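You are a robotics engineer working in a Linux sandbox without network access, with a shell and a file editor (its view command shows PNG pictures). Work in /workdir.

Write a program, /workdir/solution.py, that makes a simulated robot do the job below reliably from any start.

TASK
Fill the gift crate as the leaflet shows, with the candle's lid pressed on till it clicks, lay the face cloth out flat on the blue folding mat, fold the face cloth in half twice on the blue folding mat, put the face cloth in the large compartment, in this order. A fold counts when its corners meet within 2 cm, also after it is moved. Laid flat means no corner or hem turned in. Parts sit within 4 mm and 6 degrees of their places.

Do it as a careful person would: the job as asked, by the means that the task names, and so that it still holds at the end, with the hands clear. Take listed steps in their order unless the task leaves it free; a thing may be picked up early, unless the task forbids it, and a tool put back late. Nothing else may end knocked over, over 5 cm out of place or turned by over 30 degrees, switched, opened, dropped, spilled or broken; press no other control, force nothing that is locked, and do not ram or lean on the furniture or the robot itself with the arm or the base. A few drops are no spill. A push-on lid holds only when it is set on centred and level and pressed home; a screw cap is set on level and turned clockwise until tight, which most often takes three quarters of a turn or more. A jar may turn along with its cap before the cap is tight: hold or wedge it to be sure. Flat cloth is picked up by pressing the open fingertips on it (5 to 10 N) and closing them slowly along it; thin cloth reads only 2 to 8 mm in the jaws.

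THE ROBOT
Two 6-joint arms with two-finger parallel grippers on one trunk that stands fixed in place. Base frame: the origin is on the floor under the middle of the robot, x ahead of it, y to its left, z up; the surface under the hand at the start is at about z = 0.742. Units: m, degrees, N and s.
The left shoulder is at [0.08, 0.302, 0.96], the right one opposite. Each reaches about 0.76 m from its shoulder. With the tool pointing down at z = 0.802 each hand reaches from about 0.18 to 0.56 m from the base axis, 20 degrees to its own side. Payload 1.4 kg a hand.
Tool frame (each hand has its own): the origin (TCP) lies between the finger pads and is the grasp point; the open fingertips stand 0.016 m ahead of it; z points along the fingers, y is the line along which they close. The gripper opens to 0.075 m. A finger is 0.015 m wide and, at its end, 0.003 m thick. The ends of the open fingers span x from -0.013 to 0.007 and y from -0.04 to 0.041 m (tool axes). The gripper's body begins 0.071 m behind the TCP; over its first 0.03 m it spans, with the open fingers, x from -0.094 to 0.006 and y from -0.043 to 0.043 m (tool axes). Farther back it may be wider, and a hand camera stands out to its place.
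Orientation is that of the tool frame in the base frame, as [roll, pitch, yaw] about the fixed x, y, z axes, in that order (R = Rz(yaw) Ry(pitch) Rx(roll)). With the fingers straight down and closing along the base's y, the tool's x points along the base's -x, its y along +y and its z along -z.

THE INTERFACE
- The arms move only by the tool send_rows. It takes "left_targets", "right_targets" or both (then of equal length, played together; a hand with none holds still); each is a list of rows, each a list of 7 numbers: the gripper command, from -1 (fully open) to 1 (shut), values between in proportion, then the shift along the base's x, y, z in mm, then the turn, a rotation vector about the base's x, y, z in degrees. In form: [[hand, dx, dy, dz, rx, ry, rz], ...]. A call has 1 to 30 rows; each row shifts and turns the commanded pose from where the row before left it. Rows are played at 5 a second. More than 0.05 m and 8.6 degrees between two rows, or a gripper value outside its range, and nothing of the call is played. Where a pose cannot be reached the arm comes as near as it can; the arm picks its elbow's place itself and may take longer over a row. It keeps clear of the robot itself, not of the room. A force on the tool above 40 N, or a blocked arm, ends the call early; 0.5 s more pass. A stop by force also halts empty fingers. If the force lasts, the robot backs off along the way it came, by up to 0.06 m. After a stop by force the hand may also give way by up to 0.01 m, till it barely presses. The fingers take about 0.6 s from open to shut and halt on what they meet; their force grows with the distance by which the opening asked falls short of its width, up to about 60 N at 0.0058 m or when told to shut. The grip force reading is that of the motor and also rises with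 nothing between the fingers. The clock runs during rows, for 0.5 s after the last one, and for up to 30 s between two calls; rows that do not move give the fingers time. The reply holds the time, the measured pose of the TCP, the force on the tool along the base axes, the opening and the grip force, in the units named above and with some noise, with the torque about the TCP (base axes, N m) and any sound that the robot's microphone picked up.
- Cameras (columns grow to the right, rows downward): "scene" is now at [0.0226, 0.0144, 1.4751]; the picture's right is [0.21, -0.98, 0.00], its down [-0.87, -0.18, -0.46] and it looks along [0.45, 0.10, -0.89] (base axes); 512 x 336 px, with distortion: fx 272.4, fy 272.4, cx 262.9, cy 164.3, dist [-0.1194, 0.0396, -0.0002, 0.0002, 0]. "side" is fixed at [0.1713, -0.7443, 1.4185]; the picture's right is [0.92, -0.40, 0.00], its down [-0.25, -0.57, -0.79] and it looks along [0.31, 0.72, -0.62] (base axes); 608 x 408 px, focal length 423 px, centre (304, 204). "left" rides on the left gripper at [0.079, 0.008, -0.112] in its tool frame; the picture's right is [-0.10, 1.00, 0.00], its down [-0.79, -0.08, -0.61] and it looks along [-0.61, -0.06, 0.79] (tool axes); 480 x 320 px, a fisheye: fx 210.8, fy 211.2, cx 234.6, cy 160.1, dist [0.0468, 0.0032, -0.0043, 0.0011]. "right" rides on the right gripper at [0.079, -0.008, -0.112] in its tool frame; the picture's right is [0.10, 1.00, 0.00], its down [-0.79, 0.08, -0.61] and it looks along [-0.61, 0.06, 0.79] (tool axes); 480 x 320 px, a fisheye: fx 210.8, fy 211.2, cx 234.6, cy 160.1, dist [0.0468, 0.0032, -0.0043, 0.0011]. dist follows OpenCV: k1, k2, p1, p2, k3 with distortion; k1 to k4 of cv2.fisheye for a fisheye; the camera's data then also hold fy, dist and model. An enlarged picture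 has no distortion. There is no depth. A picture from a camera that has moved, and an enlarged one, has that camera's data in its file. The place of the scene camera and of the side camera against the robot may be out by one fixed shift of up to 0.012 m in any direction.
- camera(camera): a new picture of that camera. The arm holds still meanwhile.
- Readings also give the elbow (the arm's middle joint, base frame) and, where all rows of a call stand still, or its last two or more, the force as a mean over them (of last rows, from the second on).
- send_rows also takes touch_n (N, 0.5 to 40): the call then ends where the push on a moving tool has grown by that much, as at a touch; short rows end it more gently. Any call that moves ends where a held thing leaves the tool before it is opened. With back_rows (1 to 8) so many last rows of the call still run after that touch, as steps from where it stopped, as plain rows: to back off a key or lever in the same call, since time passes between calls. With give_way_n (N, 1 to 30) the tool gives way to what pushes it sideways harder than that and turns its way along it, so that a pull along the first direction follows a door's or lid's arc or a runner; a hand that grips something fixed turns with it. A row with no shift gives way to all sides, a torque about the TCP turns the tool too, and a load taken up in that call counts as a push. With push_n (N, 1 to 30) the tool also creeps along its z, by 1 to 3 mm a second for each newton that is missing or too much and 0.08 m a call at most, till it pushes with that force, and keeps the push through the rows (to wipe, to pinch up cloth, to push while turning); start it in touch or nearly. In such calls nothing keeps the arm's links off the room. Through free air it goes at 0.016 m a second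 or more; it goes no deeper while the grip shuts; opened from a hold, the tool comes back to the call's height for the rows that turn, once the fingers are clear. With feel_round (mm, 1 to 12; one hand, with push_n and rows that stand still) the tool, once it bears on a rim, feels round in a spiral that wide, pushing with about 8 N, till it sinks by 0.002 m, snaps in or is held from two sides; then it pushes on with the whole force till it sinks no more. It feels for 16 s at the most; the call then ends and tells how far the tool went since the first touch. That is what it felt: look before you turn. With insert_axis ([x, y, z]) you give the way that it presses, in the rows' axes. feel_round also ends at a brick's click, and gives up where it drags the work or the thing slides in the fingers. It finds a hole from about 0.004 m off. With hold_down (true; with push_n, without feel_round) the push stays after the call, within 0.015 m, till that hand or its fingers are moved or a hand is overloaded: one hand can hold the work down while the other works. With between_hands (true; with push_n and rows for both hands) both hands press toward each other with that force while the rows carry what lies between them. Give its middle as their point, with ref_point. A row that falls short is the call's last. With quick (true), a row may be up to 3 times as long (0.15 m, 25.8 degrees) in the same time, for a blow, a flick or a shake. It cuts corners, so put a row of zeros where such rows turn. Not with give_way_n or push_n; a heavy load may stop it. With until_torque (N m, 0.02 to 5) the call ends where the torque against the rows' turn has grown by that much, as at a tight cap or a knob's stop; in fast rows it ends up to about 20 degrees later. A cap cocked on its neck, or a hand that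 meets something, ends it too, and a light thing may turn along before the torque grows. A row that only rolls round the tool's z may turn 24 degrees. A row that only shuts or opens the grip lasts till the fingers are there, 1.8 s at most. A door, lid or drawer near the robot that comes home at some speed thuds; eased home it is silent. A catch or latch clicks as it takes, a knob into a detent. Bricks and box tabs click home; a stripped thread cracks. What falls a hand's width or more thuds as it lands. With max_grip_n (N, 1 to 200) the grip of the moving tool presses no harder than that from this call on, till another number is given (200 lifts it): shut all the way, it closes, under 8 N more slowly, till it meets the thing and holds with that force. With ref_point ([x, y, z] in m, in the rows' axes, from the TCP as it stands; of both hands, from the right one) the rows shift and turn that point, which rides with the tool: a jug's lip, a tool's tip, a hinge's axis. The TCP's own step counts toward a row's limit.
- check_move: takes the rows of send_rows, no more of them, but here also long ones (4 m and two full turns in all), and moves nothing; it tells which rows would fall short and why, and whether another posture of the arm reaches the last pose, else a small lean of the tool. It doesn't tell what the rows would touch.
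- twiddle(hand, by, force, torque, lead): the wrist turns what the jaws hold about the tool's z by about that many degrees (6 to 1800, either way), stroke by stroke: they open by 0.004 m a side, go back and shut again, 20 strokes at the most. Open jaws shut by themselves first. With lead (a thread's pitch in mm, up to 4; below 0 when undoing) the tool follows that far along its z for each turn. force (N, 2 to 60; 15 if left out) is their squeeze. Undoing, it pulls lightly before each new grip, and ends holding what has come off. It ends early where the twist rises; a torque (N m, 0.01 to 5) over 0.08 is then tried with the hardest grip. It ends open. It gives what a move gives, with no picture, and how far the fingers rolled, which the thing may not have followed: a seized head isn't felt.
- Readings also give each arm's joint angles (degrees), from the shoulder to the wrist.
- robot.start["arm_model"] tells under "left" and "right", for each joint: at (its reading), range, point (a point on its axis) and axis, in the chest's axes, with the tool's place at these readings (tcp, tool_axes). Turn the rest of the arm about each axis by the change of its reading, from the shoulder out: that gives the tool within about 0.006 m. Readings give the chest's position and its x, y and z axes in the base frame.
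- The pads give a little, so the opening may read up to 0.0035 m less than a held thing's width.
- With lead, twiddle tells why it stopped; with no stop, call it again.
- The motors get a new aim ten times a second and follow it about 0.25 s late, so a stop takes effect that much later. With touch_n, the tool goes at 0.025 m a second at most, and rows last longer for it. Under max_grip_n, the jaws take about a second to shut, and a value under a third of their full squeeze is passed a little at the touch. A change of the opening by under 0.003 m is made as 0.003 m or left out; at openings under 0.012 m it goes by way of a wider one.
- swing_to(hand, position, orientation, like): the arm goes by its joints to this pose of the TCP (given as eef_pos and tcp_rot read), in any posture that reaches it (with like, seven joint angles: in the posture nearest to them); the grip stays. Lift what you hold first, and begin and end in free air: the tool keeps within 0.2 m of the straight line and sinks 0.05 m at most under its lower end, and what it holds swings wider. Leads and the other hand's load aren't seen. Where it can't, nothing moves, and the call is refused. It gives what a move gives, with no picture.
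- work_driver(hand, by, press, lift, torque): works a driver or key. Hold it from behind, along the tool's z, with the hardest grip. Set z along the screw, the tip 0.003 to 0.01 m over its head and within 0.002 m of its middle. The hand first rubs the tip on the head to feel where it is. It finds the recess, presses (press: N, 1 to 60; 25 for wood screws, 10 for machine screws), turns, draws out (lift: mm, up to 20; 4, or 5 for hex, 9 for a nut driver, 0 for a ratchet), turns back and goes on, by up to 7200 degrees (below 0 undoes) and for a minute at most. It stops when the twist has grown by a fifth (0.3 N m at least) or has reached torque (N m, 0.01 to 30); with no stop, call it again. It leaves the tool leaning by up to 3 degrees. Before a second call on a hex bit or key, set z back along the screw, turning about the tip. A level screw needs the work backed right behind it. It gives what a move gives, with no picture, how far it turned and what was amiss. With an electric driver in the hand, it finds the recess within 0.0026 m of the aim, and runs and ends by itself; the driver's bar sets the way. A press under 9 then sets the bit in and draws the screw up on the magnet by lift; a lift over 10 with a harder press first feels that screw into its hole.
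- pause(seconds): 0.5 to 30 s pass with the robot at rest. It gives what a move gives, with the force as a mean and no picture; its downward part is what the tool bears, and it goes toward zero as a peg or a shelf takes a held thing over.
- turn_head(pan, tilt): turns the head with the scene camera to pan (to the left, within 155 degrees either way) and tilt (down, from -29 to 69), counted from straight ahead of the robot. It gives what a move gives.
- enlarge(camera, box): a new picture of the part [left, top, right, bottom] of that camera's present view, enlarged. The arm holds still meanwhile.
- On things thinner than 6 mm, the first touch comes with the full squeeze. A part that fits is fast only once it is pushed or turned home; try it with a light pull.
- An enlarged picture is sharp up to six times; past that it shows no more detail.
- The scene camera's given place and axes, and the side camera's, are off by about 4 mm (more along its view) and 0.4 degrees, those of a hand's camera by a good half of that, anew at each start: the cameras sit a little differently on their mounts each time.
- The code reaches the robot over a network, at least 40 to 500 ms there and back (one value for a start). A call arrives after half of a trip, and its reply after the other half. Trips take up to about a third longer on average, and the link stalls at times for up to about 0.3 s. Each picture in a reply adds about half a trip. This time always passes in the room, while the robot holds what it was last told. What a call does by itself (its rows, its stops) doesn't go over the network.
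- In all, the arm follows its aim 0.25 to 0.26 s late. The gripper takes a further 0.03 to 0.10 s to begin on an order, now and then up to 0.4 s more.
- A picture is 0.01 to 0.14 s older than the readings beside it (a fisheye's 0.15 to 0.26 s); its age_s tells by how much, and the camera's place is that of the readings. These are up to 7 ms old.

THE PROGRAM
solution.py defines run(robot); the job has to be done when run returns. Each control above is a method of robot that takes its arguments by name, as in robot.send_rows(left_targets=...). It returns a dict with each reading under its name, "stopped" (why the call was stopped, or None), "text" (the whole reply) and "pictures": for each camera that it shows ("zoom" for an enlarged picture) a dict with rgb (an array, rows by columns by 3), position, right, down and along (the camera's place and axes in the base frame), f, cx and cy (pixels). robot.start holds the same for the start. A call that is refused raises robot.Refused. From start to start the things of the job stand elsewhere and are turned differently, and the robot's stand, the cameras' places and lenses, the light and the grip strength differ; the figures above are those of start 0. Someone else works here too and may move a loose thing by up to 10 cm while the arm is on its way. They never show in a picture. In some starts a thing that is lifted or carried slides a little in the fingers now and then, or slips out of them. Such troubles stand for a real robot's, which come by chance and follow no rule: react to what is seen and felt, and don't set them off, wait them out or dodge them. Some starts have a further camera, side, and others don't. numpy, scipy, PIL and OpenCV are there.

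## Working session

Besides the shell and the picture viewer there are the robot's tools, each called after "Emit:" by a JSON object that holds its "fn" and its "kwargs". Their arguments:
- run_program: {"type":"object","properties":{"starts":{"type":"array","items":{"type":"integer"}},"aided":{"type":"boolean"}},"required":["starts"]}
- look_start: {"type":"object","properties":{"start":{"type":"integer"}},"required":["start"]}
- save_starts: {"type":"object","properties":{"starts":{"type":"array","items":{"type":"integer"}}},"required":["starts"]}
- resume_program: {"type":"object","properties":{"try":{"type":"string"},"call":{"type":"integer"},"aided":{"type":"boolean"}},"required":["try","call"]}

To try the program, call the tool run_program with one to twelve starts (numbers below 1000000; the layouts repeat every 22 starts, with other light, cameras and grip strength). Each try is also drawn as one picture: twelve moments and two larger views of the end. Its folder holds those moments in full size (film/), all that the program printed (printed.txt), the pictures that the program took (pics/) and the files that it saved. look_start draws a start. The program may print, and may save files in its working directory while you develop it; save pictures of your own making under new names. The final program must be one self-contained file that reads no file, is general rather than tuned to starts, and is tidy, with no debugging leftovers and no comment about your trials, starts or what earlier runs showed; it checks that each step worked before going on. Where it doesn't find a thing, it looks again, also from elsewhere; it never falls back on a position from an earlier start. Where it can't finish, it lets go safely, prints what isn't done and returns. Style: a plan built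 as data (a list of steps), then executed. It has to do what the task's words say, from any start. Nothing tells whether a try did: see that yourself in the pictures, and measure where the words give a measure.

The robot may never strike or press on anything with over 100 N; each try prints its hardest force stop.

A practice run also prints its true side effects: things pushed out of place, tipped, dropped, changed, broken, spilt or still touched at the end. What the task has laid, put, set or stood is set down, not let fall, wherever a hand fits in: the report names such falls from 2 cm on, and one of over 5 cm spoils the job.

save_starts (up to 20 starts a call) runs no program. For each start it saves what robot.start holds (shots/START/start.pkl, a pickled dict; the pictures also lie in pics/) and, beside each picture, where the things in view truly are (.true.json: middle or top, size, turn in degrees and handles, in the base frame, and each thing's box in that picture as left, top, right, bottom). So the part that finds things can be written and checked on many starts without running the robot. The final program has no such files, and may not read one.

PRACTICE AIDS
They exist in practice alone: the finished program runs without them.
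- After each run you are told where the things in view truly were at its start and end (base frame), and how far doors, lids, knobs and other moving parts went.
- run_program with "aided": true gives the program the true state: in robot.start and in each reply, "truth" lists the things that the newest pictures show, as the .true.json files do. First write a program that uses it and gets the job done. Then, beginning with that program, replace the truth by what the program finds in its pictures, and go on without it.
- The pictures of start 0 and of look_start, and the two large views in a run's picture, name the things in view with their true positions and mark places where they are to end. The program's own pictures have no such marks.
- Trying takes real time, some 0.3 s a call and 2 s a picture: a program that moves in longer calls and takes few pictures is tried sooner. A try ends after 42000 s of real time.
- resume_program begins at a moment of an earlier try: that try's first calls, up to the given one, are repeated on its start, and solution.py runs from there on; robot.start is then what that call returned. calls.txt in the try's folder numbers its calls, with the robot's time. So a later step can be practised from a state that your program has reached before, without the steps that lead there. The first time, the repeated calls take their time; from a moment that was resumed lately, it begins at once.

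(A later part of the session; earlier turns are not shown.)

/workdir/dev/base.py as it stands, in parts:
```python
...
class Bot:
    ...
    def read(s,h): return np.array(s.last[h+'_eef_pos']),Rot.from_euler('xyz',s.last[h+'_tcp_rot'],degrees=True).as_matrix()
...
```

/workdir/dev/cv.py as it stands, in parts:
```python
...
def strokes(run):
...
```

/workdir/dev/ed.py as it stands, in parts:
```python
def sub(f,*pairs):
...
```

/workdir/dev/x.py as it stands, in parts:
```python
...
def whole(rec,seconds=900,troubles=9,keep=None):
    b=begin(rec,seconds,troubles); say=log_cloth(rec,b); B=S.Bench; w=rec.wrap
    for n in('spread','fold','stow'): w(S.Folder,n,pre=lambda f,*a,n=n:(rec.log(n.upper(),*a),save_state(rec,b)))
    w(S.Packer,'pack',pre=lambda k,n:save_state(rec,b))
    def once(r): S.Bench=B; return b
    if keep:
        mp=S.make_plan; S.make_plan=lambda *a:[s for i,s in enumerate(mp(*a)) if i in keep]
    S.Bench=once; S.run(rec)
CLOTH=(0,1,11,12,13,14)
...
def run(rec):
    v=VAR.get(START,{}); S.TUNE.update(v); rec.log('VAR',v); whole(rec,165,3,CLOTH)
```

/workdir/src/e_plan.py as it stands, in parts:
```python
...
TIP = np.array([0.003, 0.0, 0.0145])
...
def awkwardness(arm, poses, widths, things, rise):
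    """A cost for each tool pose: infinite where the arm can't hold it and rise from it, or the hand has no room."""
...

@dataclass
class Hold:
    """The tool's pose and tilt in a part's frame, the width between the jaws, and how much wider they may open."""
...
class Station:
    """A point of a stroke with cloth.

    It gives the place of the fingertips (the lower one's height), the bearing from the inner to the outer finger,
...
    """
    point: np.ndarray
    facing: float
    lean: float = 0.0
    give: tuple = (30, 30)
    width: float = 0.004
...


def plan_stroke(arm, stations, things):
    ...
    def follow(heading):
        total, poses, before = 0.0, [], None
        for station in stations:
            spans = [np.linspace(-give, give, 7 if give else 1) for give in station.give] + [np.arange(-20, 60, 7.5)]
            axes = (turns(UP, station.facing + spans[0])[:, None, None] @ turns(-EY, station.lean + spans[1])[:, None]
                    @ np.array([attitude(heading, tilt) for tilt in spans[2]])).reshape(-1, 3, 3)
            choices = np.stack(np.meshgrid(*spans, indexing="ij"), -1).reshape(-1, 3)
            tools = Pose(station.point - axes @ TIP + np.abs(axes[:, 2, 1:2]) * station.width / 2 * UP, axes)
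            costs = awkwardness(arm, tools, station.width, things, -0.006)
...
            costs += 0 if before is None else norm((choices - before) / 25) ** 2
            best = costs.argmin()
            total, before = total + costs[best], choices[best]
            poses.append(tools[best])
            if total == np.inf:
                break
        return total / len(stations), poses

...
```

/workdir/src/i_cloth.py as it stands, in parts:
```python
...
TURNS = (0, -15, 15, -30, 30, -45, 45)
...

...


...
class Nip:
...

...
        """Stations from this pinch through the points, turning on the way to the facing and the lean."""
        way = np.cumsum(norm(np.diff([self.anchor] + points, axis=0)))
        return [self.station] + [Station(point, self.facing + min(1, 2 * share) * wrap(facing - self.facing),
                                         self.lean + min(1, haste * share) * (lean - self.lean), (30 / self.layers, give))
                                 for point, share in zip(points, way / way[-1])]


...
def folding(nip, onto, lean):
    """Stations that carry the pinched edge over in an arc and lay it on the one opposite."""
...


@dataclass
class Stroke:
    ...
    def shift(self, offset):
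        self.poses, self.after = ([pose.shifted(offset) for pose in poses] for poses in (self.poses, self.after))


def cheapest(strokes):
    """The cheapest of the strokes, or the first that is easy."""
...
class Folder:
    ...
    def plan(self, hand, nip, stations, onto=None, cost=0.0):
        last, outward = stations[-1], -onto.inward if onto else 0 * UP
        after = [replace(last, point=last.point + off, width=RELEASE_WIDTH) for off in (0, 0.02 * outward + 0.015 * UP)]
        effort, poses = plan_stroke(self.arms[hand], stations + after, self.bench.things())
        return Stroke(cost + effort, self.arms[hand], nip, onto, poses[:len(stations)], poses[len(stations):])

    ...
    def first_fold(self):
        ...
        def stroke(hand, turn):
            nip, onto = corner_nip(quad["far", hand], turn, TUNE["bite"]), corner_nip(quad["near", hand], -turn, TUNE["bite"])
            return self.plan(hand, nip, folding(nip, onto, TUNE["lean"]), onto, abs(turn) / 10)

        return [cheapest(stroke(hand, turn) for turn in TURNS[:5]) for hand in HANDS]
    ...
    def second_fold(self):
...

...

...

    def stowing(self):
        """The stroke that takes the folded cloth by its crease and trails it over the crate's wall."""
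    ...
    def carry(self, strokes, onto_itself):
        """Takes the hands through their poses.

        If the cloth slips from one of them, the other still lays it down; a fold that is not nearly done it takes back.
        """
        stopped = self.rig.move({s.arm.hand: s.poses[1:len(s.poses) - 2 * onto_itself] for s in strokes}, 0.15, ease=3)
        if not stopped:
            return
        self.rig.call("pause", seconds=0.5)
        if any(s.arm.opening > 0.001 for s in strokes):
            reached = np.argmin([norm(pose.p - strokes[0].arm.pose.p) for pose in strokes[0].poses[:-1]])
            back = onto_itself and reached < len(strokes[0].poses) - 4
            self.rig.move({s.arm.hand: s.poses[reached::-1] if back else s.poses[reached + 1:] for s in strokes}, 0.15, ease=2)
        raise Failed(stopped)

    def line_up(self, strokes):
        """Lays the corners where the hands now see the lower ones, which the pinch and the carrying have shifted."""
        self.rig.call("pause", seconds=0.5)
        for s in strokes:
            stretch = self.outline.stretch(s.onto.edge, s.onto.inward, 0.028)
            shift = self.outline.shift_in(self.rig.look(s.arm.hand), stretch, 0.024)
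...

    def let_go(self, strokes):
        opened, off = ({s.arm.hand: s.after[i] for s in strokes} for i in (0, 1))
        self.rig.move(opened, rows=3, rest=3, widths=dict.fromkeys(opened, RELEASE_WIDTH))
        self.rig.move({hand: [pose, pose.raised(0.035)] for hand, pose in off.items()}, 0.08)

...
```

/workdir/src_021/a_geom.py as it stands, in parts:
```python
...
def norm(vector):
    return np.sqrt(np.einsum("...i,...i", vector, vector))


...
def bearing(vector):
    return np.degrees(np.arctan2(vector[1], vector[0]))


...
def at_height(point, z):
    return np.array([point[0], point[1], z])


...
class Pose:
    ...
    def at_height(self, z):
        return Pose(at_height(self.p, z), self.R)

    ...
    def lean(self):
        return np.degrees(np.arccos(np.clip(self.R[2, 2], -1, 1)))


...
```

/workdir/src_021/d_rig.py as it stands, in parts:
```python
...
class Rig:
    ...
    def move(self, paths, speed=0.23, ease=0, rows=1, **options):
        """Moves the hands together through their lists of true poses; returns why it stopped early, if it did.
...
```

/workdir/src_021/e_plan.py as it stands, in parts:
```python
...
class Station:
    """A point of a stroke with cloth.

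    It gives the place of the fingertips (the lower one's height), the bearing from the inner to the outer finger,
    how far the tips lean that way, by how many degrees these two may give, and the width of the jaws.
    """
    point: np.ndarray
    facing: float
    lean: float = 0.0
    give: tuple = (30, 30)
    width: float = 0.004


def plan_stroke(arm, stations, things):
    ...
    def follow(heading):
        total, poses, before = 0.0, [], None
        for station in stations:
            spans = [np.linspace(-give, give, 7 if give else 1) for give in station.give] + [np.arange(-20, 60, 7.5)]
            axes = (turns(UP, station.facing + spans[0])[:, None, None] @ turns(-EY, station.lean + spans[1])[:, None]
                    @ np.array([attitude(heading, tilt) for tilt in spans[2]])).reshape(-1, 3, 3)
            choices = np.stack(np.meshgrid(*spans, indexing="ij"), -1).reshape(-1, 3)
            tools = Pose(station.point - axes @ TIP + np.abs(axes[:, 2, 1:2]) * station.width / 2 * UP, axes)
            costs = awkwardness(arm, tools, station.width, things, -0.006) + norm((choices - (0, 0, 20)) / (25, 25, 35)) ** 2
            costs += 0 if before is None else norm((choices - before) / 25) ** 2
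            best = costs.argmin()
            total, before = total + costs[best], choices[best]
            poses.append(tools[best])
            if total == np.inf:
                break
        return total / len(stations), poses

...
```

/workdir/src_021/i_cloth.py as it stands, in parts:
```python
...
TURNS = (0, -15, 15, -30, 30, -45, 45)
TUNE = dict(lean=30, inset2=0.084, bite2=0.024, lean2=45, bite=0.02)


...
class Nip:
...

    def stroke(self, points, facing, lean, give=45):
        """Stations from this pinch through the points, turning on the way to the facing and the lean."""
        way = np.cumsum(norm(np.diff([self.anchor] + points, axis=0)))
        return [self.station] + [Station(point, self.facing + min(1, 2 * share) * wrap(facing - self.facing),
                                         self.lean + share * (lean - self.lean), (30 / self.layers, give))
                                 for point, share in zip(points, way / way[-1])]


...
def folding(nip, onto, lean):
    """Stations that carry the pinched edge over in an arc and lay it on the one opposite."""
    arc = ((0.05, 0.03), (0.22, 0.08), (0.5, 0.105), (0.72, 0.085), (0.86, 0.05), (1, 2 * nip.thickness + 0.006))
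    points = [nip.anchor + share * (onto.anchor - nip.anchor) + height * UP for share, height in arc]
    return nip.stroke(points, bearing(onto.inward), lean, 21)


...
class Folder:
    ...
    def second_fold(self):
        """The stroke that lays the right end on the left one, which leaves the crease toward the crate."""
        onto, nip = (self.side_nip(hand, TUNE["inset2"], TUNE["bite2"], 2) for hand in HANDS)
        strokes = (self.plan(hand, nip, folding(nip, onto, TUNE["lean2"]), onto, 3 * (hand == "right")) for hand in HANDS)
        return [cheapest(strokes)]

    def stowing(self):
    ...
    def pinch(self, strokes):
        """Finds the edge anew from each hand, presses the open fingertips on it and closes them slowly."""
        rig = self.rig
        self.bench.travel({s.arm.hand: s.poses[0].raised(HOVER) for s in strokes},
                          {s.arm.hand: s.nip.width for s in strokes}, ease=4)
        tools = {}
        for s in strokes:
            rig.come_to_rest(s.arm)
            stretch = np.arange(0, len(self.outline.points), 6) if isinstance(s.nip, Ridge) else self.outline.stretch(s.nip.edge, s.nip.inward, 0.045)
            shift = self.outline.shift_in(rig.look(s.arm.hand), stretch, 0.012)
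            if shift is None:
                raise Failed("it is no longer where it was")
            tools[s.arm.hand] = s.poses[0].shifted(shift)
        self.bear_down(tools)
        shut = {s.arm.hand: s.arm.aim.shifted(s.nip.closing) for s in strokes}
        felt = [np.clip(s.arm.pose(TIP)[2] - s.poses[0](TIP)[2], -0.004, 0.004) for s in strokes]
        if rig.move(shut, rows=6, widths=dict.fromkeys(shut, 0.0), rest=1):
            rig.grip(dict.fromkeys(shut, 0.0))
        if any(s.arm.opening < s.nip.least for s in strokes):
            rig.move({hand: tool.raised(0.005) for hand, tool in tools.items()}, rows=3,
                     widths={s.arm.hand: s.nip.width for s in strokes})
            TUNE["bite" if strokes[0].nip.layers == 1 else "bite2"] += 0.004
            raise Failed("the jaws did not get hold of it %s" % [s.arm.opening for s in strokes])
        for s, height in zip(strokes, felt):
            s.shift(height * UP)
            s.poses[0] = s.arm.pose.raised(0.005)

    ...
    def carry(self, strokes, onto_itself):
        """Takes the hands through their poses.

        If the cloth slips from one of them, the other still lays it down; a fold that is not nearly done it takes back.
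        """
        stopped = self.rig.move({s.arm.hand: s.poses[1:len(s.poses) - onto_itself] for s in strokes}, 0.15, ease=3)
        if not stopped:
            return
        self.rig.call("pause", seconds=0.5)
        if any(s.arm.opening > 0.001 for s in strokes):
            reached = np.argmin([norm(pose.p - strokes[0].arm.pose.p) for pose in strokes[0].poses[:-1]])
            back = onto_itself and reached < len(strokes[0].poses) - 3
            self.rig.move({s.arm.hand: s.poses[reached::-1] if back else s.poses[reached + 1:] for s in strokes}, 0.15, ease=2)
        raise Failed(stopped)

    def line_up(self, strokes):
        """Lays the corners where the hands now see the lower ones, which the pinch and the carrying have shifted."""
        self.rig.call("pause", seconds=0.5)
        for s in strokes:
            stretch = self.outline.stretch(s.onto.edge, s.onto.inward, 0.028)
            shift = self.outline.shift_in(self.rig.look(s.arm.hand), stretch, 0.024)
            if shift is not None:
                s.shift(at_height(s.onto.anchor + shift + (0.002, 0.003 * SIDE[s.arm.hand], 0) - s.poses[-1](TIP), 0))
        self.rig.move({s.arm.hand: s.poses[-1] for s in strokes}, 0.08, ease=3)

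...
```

```bash
cd /workdir/dev; python - <<'E'
from ed import sub
sub('src/e_plan.py',
'''    how far the tips lean that way, by how many degrees these two may give, and the width of the jaws.
''','''    how far the tips lean that way, by how many degrees these two may give, the width of the jaws,
    and the hand's best tilt about the line between the fingers, with its leeway.
''',
'''    width: float = 0.004

''','''    width: float = 0.004
    tilt: tuple = (20, 35)

''',
'''            costs = awkwardness(arm, tools, station.width, things, -0.006) + norm((choices - (0, 0, 20)) / (25, 25, 35)) ** 2
''','''            costs = awkwardness(arm, tools, station.width, things, -0.006)
            costs += norm((choices - (0, 0, station.tilt[0])) / (25, 25, station.tilt[1])) ** 2
''')
sub('src/i_cloth.py',
'TUNE = dict(lean=30, inset2=0.084, bite2=0.024, lean2=45, bite=0.02)\n',
'''TUNE = dict(lean=30, inset2=0.084, bite2=0.027, lean2=40, bite=0.019, beyond=0.018)

# the arc of a fold of so many layers: share of the way, and height
ARCS = {1: ((0.05, 0.03), (0.22, 0.07), (0.5, 0.087), (0.72, 0.064), (0.86, 0.042), (0.95, 0.026), (1, 0.014)),
        2: ((0.05, 0.03), (0.22, 0.08), (0.5, 0.105), (0.72, 0.095), (0.9, 0.075), (1, 0.056), (1, 0.022))}
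''',
'''    def stroke(self, points, facing, lean, give=45):
        """Stations from this pinch through the points, turning on the way to the facing and the lean."""
''','''    def stroke(self, points, facing, lean, give=45, haste=1.0):
        """Stations from this pinch through the points, turning on the way to the facing and the lean."""
''',
'self.lean + share * (lean - self.lean)','self.lean + min(1, haste * share) * (lean - self.lean)',
('    arc = ((0.05, 0.03)','@dataclass\nclass Stroke'),
'''    points = [nip.anchor + share * (onto.anchor - nip.anchor) + height * UP for share, height in ARCS[nip.layers]]
    return nip.stroke(points, bearing(onto.inward), lean, 30, 1.4)


''',
'''        strokes = (self.plan(hand, nip, folding(nip, onto, TUNE["lean2"]), onto, 3 * (hand == "right")) for hand in HANDS)
        return [cheapest(strokes)]
''','''
        def stroke(hand, tilt):
            stations = [replace(station, tilt=(tilt, 12)) for station in folding(nip, onto, TUNE["lean2"])]
            return self.plan(hand, nip, stations, onto, ((tilt - 17) / 35) ** 2 + 0.5 * (hand == "right"))

        return [min((stroke(hand, tilt) for hand in HANDS for tilt in (17, 25, 32, 40)), key=lambda stroke: stroke.cost)]
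''',
'''            TUNE["bite" if strokes[0].nip.layers == 1 else "bite2"] += 0.004
''','',
's.poses[1:len(s.poses) - onto_itself]','s.poses[1:len(s.poses) - 2 * onto_itself]',
'reached < len(strokes[0].poses) - 3','reached < len(strokes[0].poses) - 4',
('            if shift is not None:\n                s.shift(at_height(s.onto','    def let_go'),
'''            side = SIDE[s.arm.hand]
            bias = (0.0015 * side, 0.003 + 0.003 * side, 0) if s.nip.layers == 1 else (0.004, TUNE["beyond"], 0)
            s.shift(at_height(s.onto.anchor + bias + (0 if shift is None else shift) - s.poses[-1](TIP), 0))
        self.rig.move({s.arm.hand: s.poses[-2:] for s in strokes}, 0.08, ease=3)

''')
E
sed -n '/^def folding/,/^class Stroke/p;/def line_up/,/def let_go/p' ../src/i_cloth.py; cat mockc.py
```

```text
def folding(nip, onto, lean):
    """Stations that carry the pinched edge over in an arc and lay it on the one opposite."""
    points = [nip.anchor + share * (onto.anchor - nip.anchor) + height * UP for share, height in ARCS[nip.layers]]
    return nip.stroke(points, bearing(onto.inward), lean, 30, 1.4)


@dataclass
class Stroke:
    def line_up(self, strokes):
        """Lays the corners where the hands now see the lower ones, which the pinch and the carrying have shifted."""
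        self.rig.call("pause", seconds=0.5)
        for s in strokes:
            stretch = self.outline.stretch(s.onto.edge, s.onto.inward, 0.028)
            shift = self.outline.shift_in(self.rig.look(s.arm.hand), stretch, 0.024)
            side = SIDE[s.arm.hand]
            bias = (0.0015 * side, 0.003 + 0.003 * side, 0) if s.nip.layers == 1 else (0.004, TUNE["beyond"], 0)
            s.shift(at_height(s.onto.anchor + bias + (0 if shift is None else shift) - s.poses[-1](TIP), 0))
        self.rig.move({s.arm.hand: s.poses[-2:] for s in strokes}, 0.08, ease=3)

    def let_go(self, strokes):
"""reach check of the cloth strokes for all layouts"""
from mock import *
def poly(S,P):
    o=S.Outline.__new__(S.Outline); P=np.array([S.at_height(p,.744) for p in P])
    o.points=np.concatenate([np.linspace(a,b,int(S.norm(b-a)*1000),endpoint=False) for a,b in zip(P,np.roll(P,-1,0))]); o.free=np.ones(len(o.points),bool); o.corners=o.find_corners(); o.middle=o.points.mean(0); return o
def desc(S,s):
    def att(T):
        y=T.R[:,1]*np.sign(s.poses[0].R[:,1]@-s.nip.inward); return '%d/%d/%d'%(S.bearing(y),np.degrees(np.arcsin(y[2])),np.degrees(np.arctan2(-T.R[2,0],-T.R[2,2])))
    return '%s %.1f %s>%s'%(s.arm.hand[0],s.cost,att(s.poses[0]),att(s.poses[-1])) if s.cost<np.inf else s.arm.hand[0]+' NO@%d'%(len(s.poses+s.after)-1)
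def dryc(i,shift):
    S=load(); T=layout(i); m=Mock(S,i,0); b=S.Bench(m)
    for a in b.arms.values(): a.errors[9]=shift/1000; a.errors[3]=np.radians(shift/4.4)
    b.mat=mat=S.level(T['blue folding mat']['top']); b.parts['crate'].pose=S.level(mat([-.04*(i==13),-.295,-.002]))
    k=S.Packer(b)
    for n in('divider','insert','lip balm','lotion','shower gel','candle','bath salts','lid'): b.parts[n].pose=k.goal(b.parts[n])
    b.fixtures['leaflet'].pose=S.level(b.mat([.26,0,0]))@S.Pose(R=S.about(S.EY,15))
    f=S.Folder(b); c=np.array(T['face cloth']['own_corners']); c[:,2]=.744; e=S.bearing(c[3]-c[2]); t=time.process_time()
    f.outline=types.SimpleNamespace(middle=np.array(T['face cloth']['centre']),openness=.3,corners=[S.Corner(c[2],S.direction(e+178),0),S.Corner(c[3],S.direction(e-40),0)])
    out=[f.by_two_corners(),f.by_one_corner(3)]
    r=lambda x0,x1,y0,y1:poly(S,mat([(x0,y0,0),(x1,y0,0),(x1,y1,0),(x0,y1,0)]))
    f.outline=r(-.148,.128,-.138,.138); f.outline.openness=.8; out+=[f.by_two_corners(),f.first_fold()]
    f.outline=r(-.144,-.005,-.139,.139); out.append(f.second_fold())
    f.outline=r(-.144,-.005,0,.139); out.append(f.stowing())
    print(i,mat.p[:2],' | '.join(', '.join(desc(S,s) for s in o or[]) for o in out),'%.0fs'%(time.process_time()-t))
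if __name__=='__main__':
    for i in map(int,sys.argv[2:]) if sys.argv[2:] else range(22): dryc(i,float(sys.argv[1]))
```

```bash
cd /workdir/dev; python - <<'E'
from ed import sub
sub('src/i_cloth.py',
('def folding(','@dataclass\nclass Stroke'),
'''def folding(nip, onto, lean, lead):
    """Stations that carry the pinched edge over in an arc and lay it on the one opposite, with a lead for what springs back."""
    points = [nip.anchor + share * (onto.anchor + lead - nip.anchor) + height * UP for share, height in ARCS[nip.layers]]
    return nip.stroke(points, bearing(onto.inward), lean, 30, 1.4)


''',
('            side = SIDE[s.arm.hand]\n            bias','        self.rig.move({s.arm.hand: s.poses[-2:]'),
'''            if shift is not None:
                s.shift(shift)
''',
'''            return self.plan(hand, nip, folding(nip, onto, TUNE["lean"]), onto, abs(turn) / 10)
''','''            lead = (0.0015 * SIDE[hand], 0.003 + 0.003 * SIDE[hand], 0)
            return self.plan(hand, nip, folding(nip, onto, TUNE["lean"], lead), onto, abs(turn) / 10)
''',
'folding(nip, onto, TUNE["lean2"])]','folding(nip, onto, TUNE["lean2"], (0.004, TUNE["beyond"], 0))]',
'''
        def stroke(hand, tilt):
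            stations = [replace(station, tilt=(tilt, 12)) for station in folding(nip, onto, TUNE["lean2"], (0.004, TUNE["beyond"], 0))]
''','''        arc = folding(nip, onto, TUNE["lean2"], (0.004, TUNE["beyond"], 0))

        def stroke(hand, tilt):
            stations = [replace(station, tilt=(tilt, 12)) for station in arc]
''')
E
(python mockc.py 0 0 1 2 3 5 7 8 10 12 13 | cut -d'|' -f1,4-6 | sed 's/\].*l [0-9.]* [^|]*|\( l\)/] \1/' | cut -c1-220) & (python mockc.py -18 12 13 15 19 21 | cut -d'|' -f4-6| cut -c1-220;  python mockc.py 18 12 13 15 19 21 | cut -d'|' -f4-6| cut -c1-220) > /tmp/o2; wait; cat /tmp/o2
```

```text
0 [0.38  0.065]  l 1.5 -81/-13/10>-100/39/10 | r 0.5 -90/-17/2>-90/-10/10 11s
1 [ 0.48  -0.085]  l 1.2 50/-8/40>-34/29/10, r 2.4 -54/-8/25>25/20/2 | r 1.8 -99/-13/32>-75/29/32 | r 0.3 -90/-17/17>-92/-10/17 5s
2 [0.48  0.065]  l 0.6 -99/-13/17>-95/39/17 | r 0.4 -90/-17/17>-90/-10/17 8s
3 [0.43  0.115]  l 0.5 -99/-13/17>-90/39/17 | r 0.4 -87/-17/17>-90/-10/17 8s
5 [ 0.38  -0.085]  l 1.9 48/-8/25>-35/10/32, r 3.3 -41/-8/10>25/0/17 | r 3.4 -90/-13/2>-100/20/10 | r 0.5 -87/-17/2>-92/-10/10 9s
7 [ 0.48  -0.035]  l 1.1 -99/-13/39>-95/39/25 | r 0.3 -90/-17/17>-92/-10/17 6s
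8 [0.43  0.065]  l 0.6 -99/-13/17>-95/39/17 | r 0.4 -87/-17/17>-90/-10/17 7s
10 [ 0.48  -0.035]  l 1.1 -99/-13/39>-95/39/25 | r 0.3 -90/-17/17>-92/-10/17 6s
12 [ 0.43  -0.035]  l 1.3 -99/-13/32>-95/39/25 | r 0.3 -90/-17/17>-92/-10/17 7s
13 [ 0.53  -0.085]  l 1.7 54/-8/47>-25/29/10, r 5.1 -56/-8/32>30/29/-4 | r 1.9 -99/-13/32>-75/29/32 | r 0.3 -90/-17/24>-92/-10/25 7s
 l 1.3 50/-8/32>-35/20/10, r 1.9 -54/-8/17>35/20/10 | l 1.1 -99/-13/39>-95/39/25 | r 0.3 -90/-17/17>-92/-10/17 7s
 l 1.8 54/-8/47>-25/29/10, r 5.5 -69/-8/32>30/29/-4 | r 1.9 -99/-13/32>-75/29/40 | r 0.4 -90/-17/24>-95/-9/25 6s
 l 1.9 50/-8/32>-35/20/2, r 1.7 -54/-8/25>35/20/10 | l 0.6 -99/-13/17>-95/39/17 | r 0.4 -87/-17/17>-90/-10/17 9s
 l 1.5 50/-8/40>-34/29/10, r 4.2 -69/-8/25>40/29/-4 | l 1.2 -99/-13/47>-95/39/32 | r 0.3 -90/-17/17>-92/-10/17 6s
 l 1.5 50/-8/40>-34/29/10, r 4.2 -69/-8/25>40/29/-4 | l 1.2 -99/-13/47>-95/39/32 | r 0.3 -90/-17/17>-92/-10/17 6s
 l 1.5 48/-8/25>-35/20/17, r 2.0 -45/-8/10>35/10/10 | r 2.5 -99/-13/17>-85/10/17 | r 0.3 -90/-17/17>-92/-10/17 5s
 l 1.6 50/-8/47>-34/29/10, r 2.8 -54/-8/32>25/29/2 | r 1.8 -99/-13/32>-75/29/32 | r 0.3 -90/-17/17>-92/-10/17 4s
 l 2.1 48/-8/25>-35/10/2, r 1.7 -48/-8/17>35/20/17 | l 0.7 -99/-13/17>-95/39/17 | r 0.4 -87/-17/17>-90/-10/17 7s
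 l 1.3 50/-8/32>-34/29/10, r 2.0 -54/-8/17>35/20/2 | l 1.1 -99/-13/39>-95/39/25 | r 0.3 -90/-17/17>-92/-10/17 7s
 l 1.3 50/-8/32>-34/29/10, r 2.0 -54/-8/17>35/20/2 | l 1.1 -99/-13/39>-95/39/25 | r 0.3 -90/-17/17>-92/-10/17 7s
```

```bash
cd /workdir/dev; cat > build.py <<'E'
import glob,sys
open(sys.argv[1] if sys.argv[1:] else '/workdir/final.py','w').write(''.join(open(f).read() for f in sorted(glob.glob('/workdir/src/*.py'))))
E
(python mock.py 18 | grep -v HIT | sort -u | cut -c1-200 > /tmp/m1) & (python mock.py -18 | grep -v HIT | sort -u | cut -c1-200 > /tmp/m2); wait; wc /tmp/m1 /tmp/m2; head -30 /tmp/m1; echo; head -30 /tmp/m2
```

```text
  28  260 1186 /tmp/m1
  34  412 1893 /tmp/m2
  62  672 3079 total
0 clock 248 cpu 11.3
1 clock 290 cpu 11.8
10 [11 22]  SLIDE insert right [-41.9   5.   20. ] [ 0.79 -0.01 -0.61] [-57.1 -18.5   0. ] to [ 0.703 -0.362  0.74 ] -119
10 clock 296 cpu 11.8
11 clock 263 cpu 10.7
12 clock 285 cpu 11.8
13 [18 37]  SLIDE insert right [20.7  2.5 20. ] [ 0.74 -0.18 -0.64] [-70.5 -97.1   0. ] to [ 0.715 -0.559  0.74 ] -160
13 clock 325 cpu 13.5
14 clock 264 cpu 10.3
15 clock 265 cpu 10.7
16 [11 23]  SLIDE insert right [-40.7  -6.1  20. ] [ 0.78 -0.26 -0.57] [-52.9 -72.8   0. ] to [ 0.672 -0.553  0.74 ] 84
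16 clock 321 cpu 14.5
17 clock 266 cpu 10.8
18 clock 266 cpu 10.8
19 [114 246]  SLIDE lid left [ 3.8 -5.5 13. ] [ 0.84 -0.07 -0.54] [-60.   0.   0.] to [0.723 0.232 0.74 ] 122
19 clock 308 cpu 12.5
2 [11 22]  SLIDE insert right [-35.4   2.6  20. ] [ 0.67  0.08 -0.74] [ -37.1 -114.1    0. ] to [ 0.73  -0.343  0.74 ] -15
2 clock 305 cpu 14.0
20 clock 268 cpu 10.9
21 [11 22]  SLIDE insert right [27.8  5.6 20. ] [ 0.78 -0.14 -0.61] [-70.5 -97.1   0. ] to [ 0.688 -0.494  0.74 ] -86
21 clock 284 cpu 14.1
3 clock 266 cpu 11.2
4 clock 289 cpu 12.1
5 clock 256 cpu 11.3
6 clock 293 cpu 11.3
7 clock 287 cpu 10.7
8 clock 278 cpu 11.4
9 clock 290 cpu 11.2

0 clock 260 cpu 11.3
1 clock 297 cpu 11.7
10 [11 22]  SLIDE insert right [67.7  3.3 20. ] [ 0.64 -0.1  -0.77] [-48.5 -35.3   0. ] to [ 0.712 -0.38   0.74 ] -128
10 [16 36]  SLIDE insert right [68.3  2.  20. ] [ 0.52 -0.12 -0.84] [-70.5 -97.1   0. ] to [ 0.641 -0.477  0.74 ] -127
10 clock 315 cpu 11.9
11 clock 262 cpu 10.3
12 clock 285 cpu 11.4
13 [1 2]  SLIDE crate right [-107.1    0.2   30. ] [ 0.25 -0.06 -0.97] [-40.   0.   0.] to [ 0.49 -0.38  0.74] 0
13 [130 284]  SLIDE lid right [13.8  2.8 13. ] [ 0.78  0.26 -0.57] [ -0. -60.   0.] to [ 0.719 -0.137  0.74 ] -7
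13 [23 46]  SLIDE insert right [64.4  2.6 20. ] [ 0.74 -0.2  -0.64] [-97.1 -70.5   0. ] to [ 0.686 -0.526  0.74 ] -159
13 clock 347 cpu 13.7
14 clock 278 cpu 11.0
15 clock 266 cpu 10.4
16 [11 23]  SLIDE insert right [-77.   -6.9  20. ] [ 0.81 -0.31 -0.5 ] [-97.1 -70.5   0. ] to [ 0.646 -0.554  0.74 ] 73
16 clock 327 cpu 12.8
17 clock 281 cpu 10.8
18 clock 267 cpu 10.4
19 [120 259]  SLIDE lid left [ 3.3 -6.3 13. ] [ 0.88 -0.08 -0.46] [-60.   0.   0.] to [0.723 0.232 0.74 ] 122
19 clock 325 cpu 11.9
2 [11 23]  SLIDE insert right [-34.3   3.5  20. ] [ 0.76  0.09 -0.64] [ -37.1 -114.1    0. ] to [ 0.73  -0.343  0.74 ] -15
2 clock 306 cpu 12.4
20 clock 284 cpu 10.9
21 [11 22]  SLIDE insert right [28.4  6.9 20. ] [ 0.85 -0.15 -0.5 ] [-97.1 -70.5   0. ] to [ 0.662 -0.467  0.74 ] -88
21 clock 301 cpu 12.7
3 clock 281 cpu 11.5
4 clock 291 cpu 11.4
5 clock 267 cpu 11.8
6 [11 24]  SLIDE insert right [19.6  0.2 20. ] [ 0.79  0.1  -0.61] [ -37.1 -114.1    0. ] to [ 0.728 -0.319  0.74 ] -161
6 clock 307 cpu 11.7
7 [11 23]  SLIDE insert right [-72.    2.2  20. ] [ 0.6  -0.08 -0.79] [ -37.1 -114.1    0. ] to [ 0.704 -0.531  0.74 ] -30
```

```bash
cd /workdir/dev; python - <<'E'
import re
s=open('x.py').read()
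s=re.sub(r'VAR=\{.*\}\n','VAR={}\n',s).replace('whole(rec,165,3,CLOTH)','whole(rec,620,5)')
open('x.py','w').write(s)
E
cat job.py; cp -r ../src ../src_022
```

```text
from instr import *
S=load(); globals().update({k:v for k,v in S.__dict__.items() if not k.startswith('__')})
START=int(os.getcwd().split('start')[-1]) if 'start' in os.getcwd() else 0
class Quit(BaseException): pass
def save_state(rec,b,extra=None):
    r=b.rig.robot; b.rig.robot=None
    pickle.dump((b,extra,rec.truth,rec.n),open('state_%d.pkl'%rec.n,'wb')); b.rig.robot=r; rec.log('CHECKPOINT',rec.n)
def begin(rec,seconds=1e9,troubles=99):
    ctx={}; w=instrument(S,rec,ctx); t0=rec.clock; n=[0]
    def pr(*a):
        rec.log('PRINT',*a); n[0]+=1
        if n[0]>troubles: raise Quit
    S.print=pr
    def guard(*a,**k):
        if rec.clock-t0>seconds: raise Quit
    w(S.Rig,'call',pre=guard)
    if rec.start['clock']>1:
        b,extra=restore(rec); del b.robot; b.rig.robot=rec
    else: b=S.Bench(rec)
    ctx['bench']=b; rec.wrap=w; return b
def trial(fn):
    def f(rec):
        try: fn(rec)
        except Quit: rec.log('QUIT')
    return guarded(f)
ORDER=('divider','insert','lip balm','lotion','shower gel','candle','bath salts','lid')
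```

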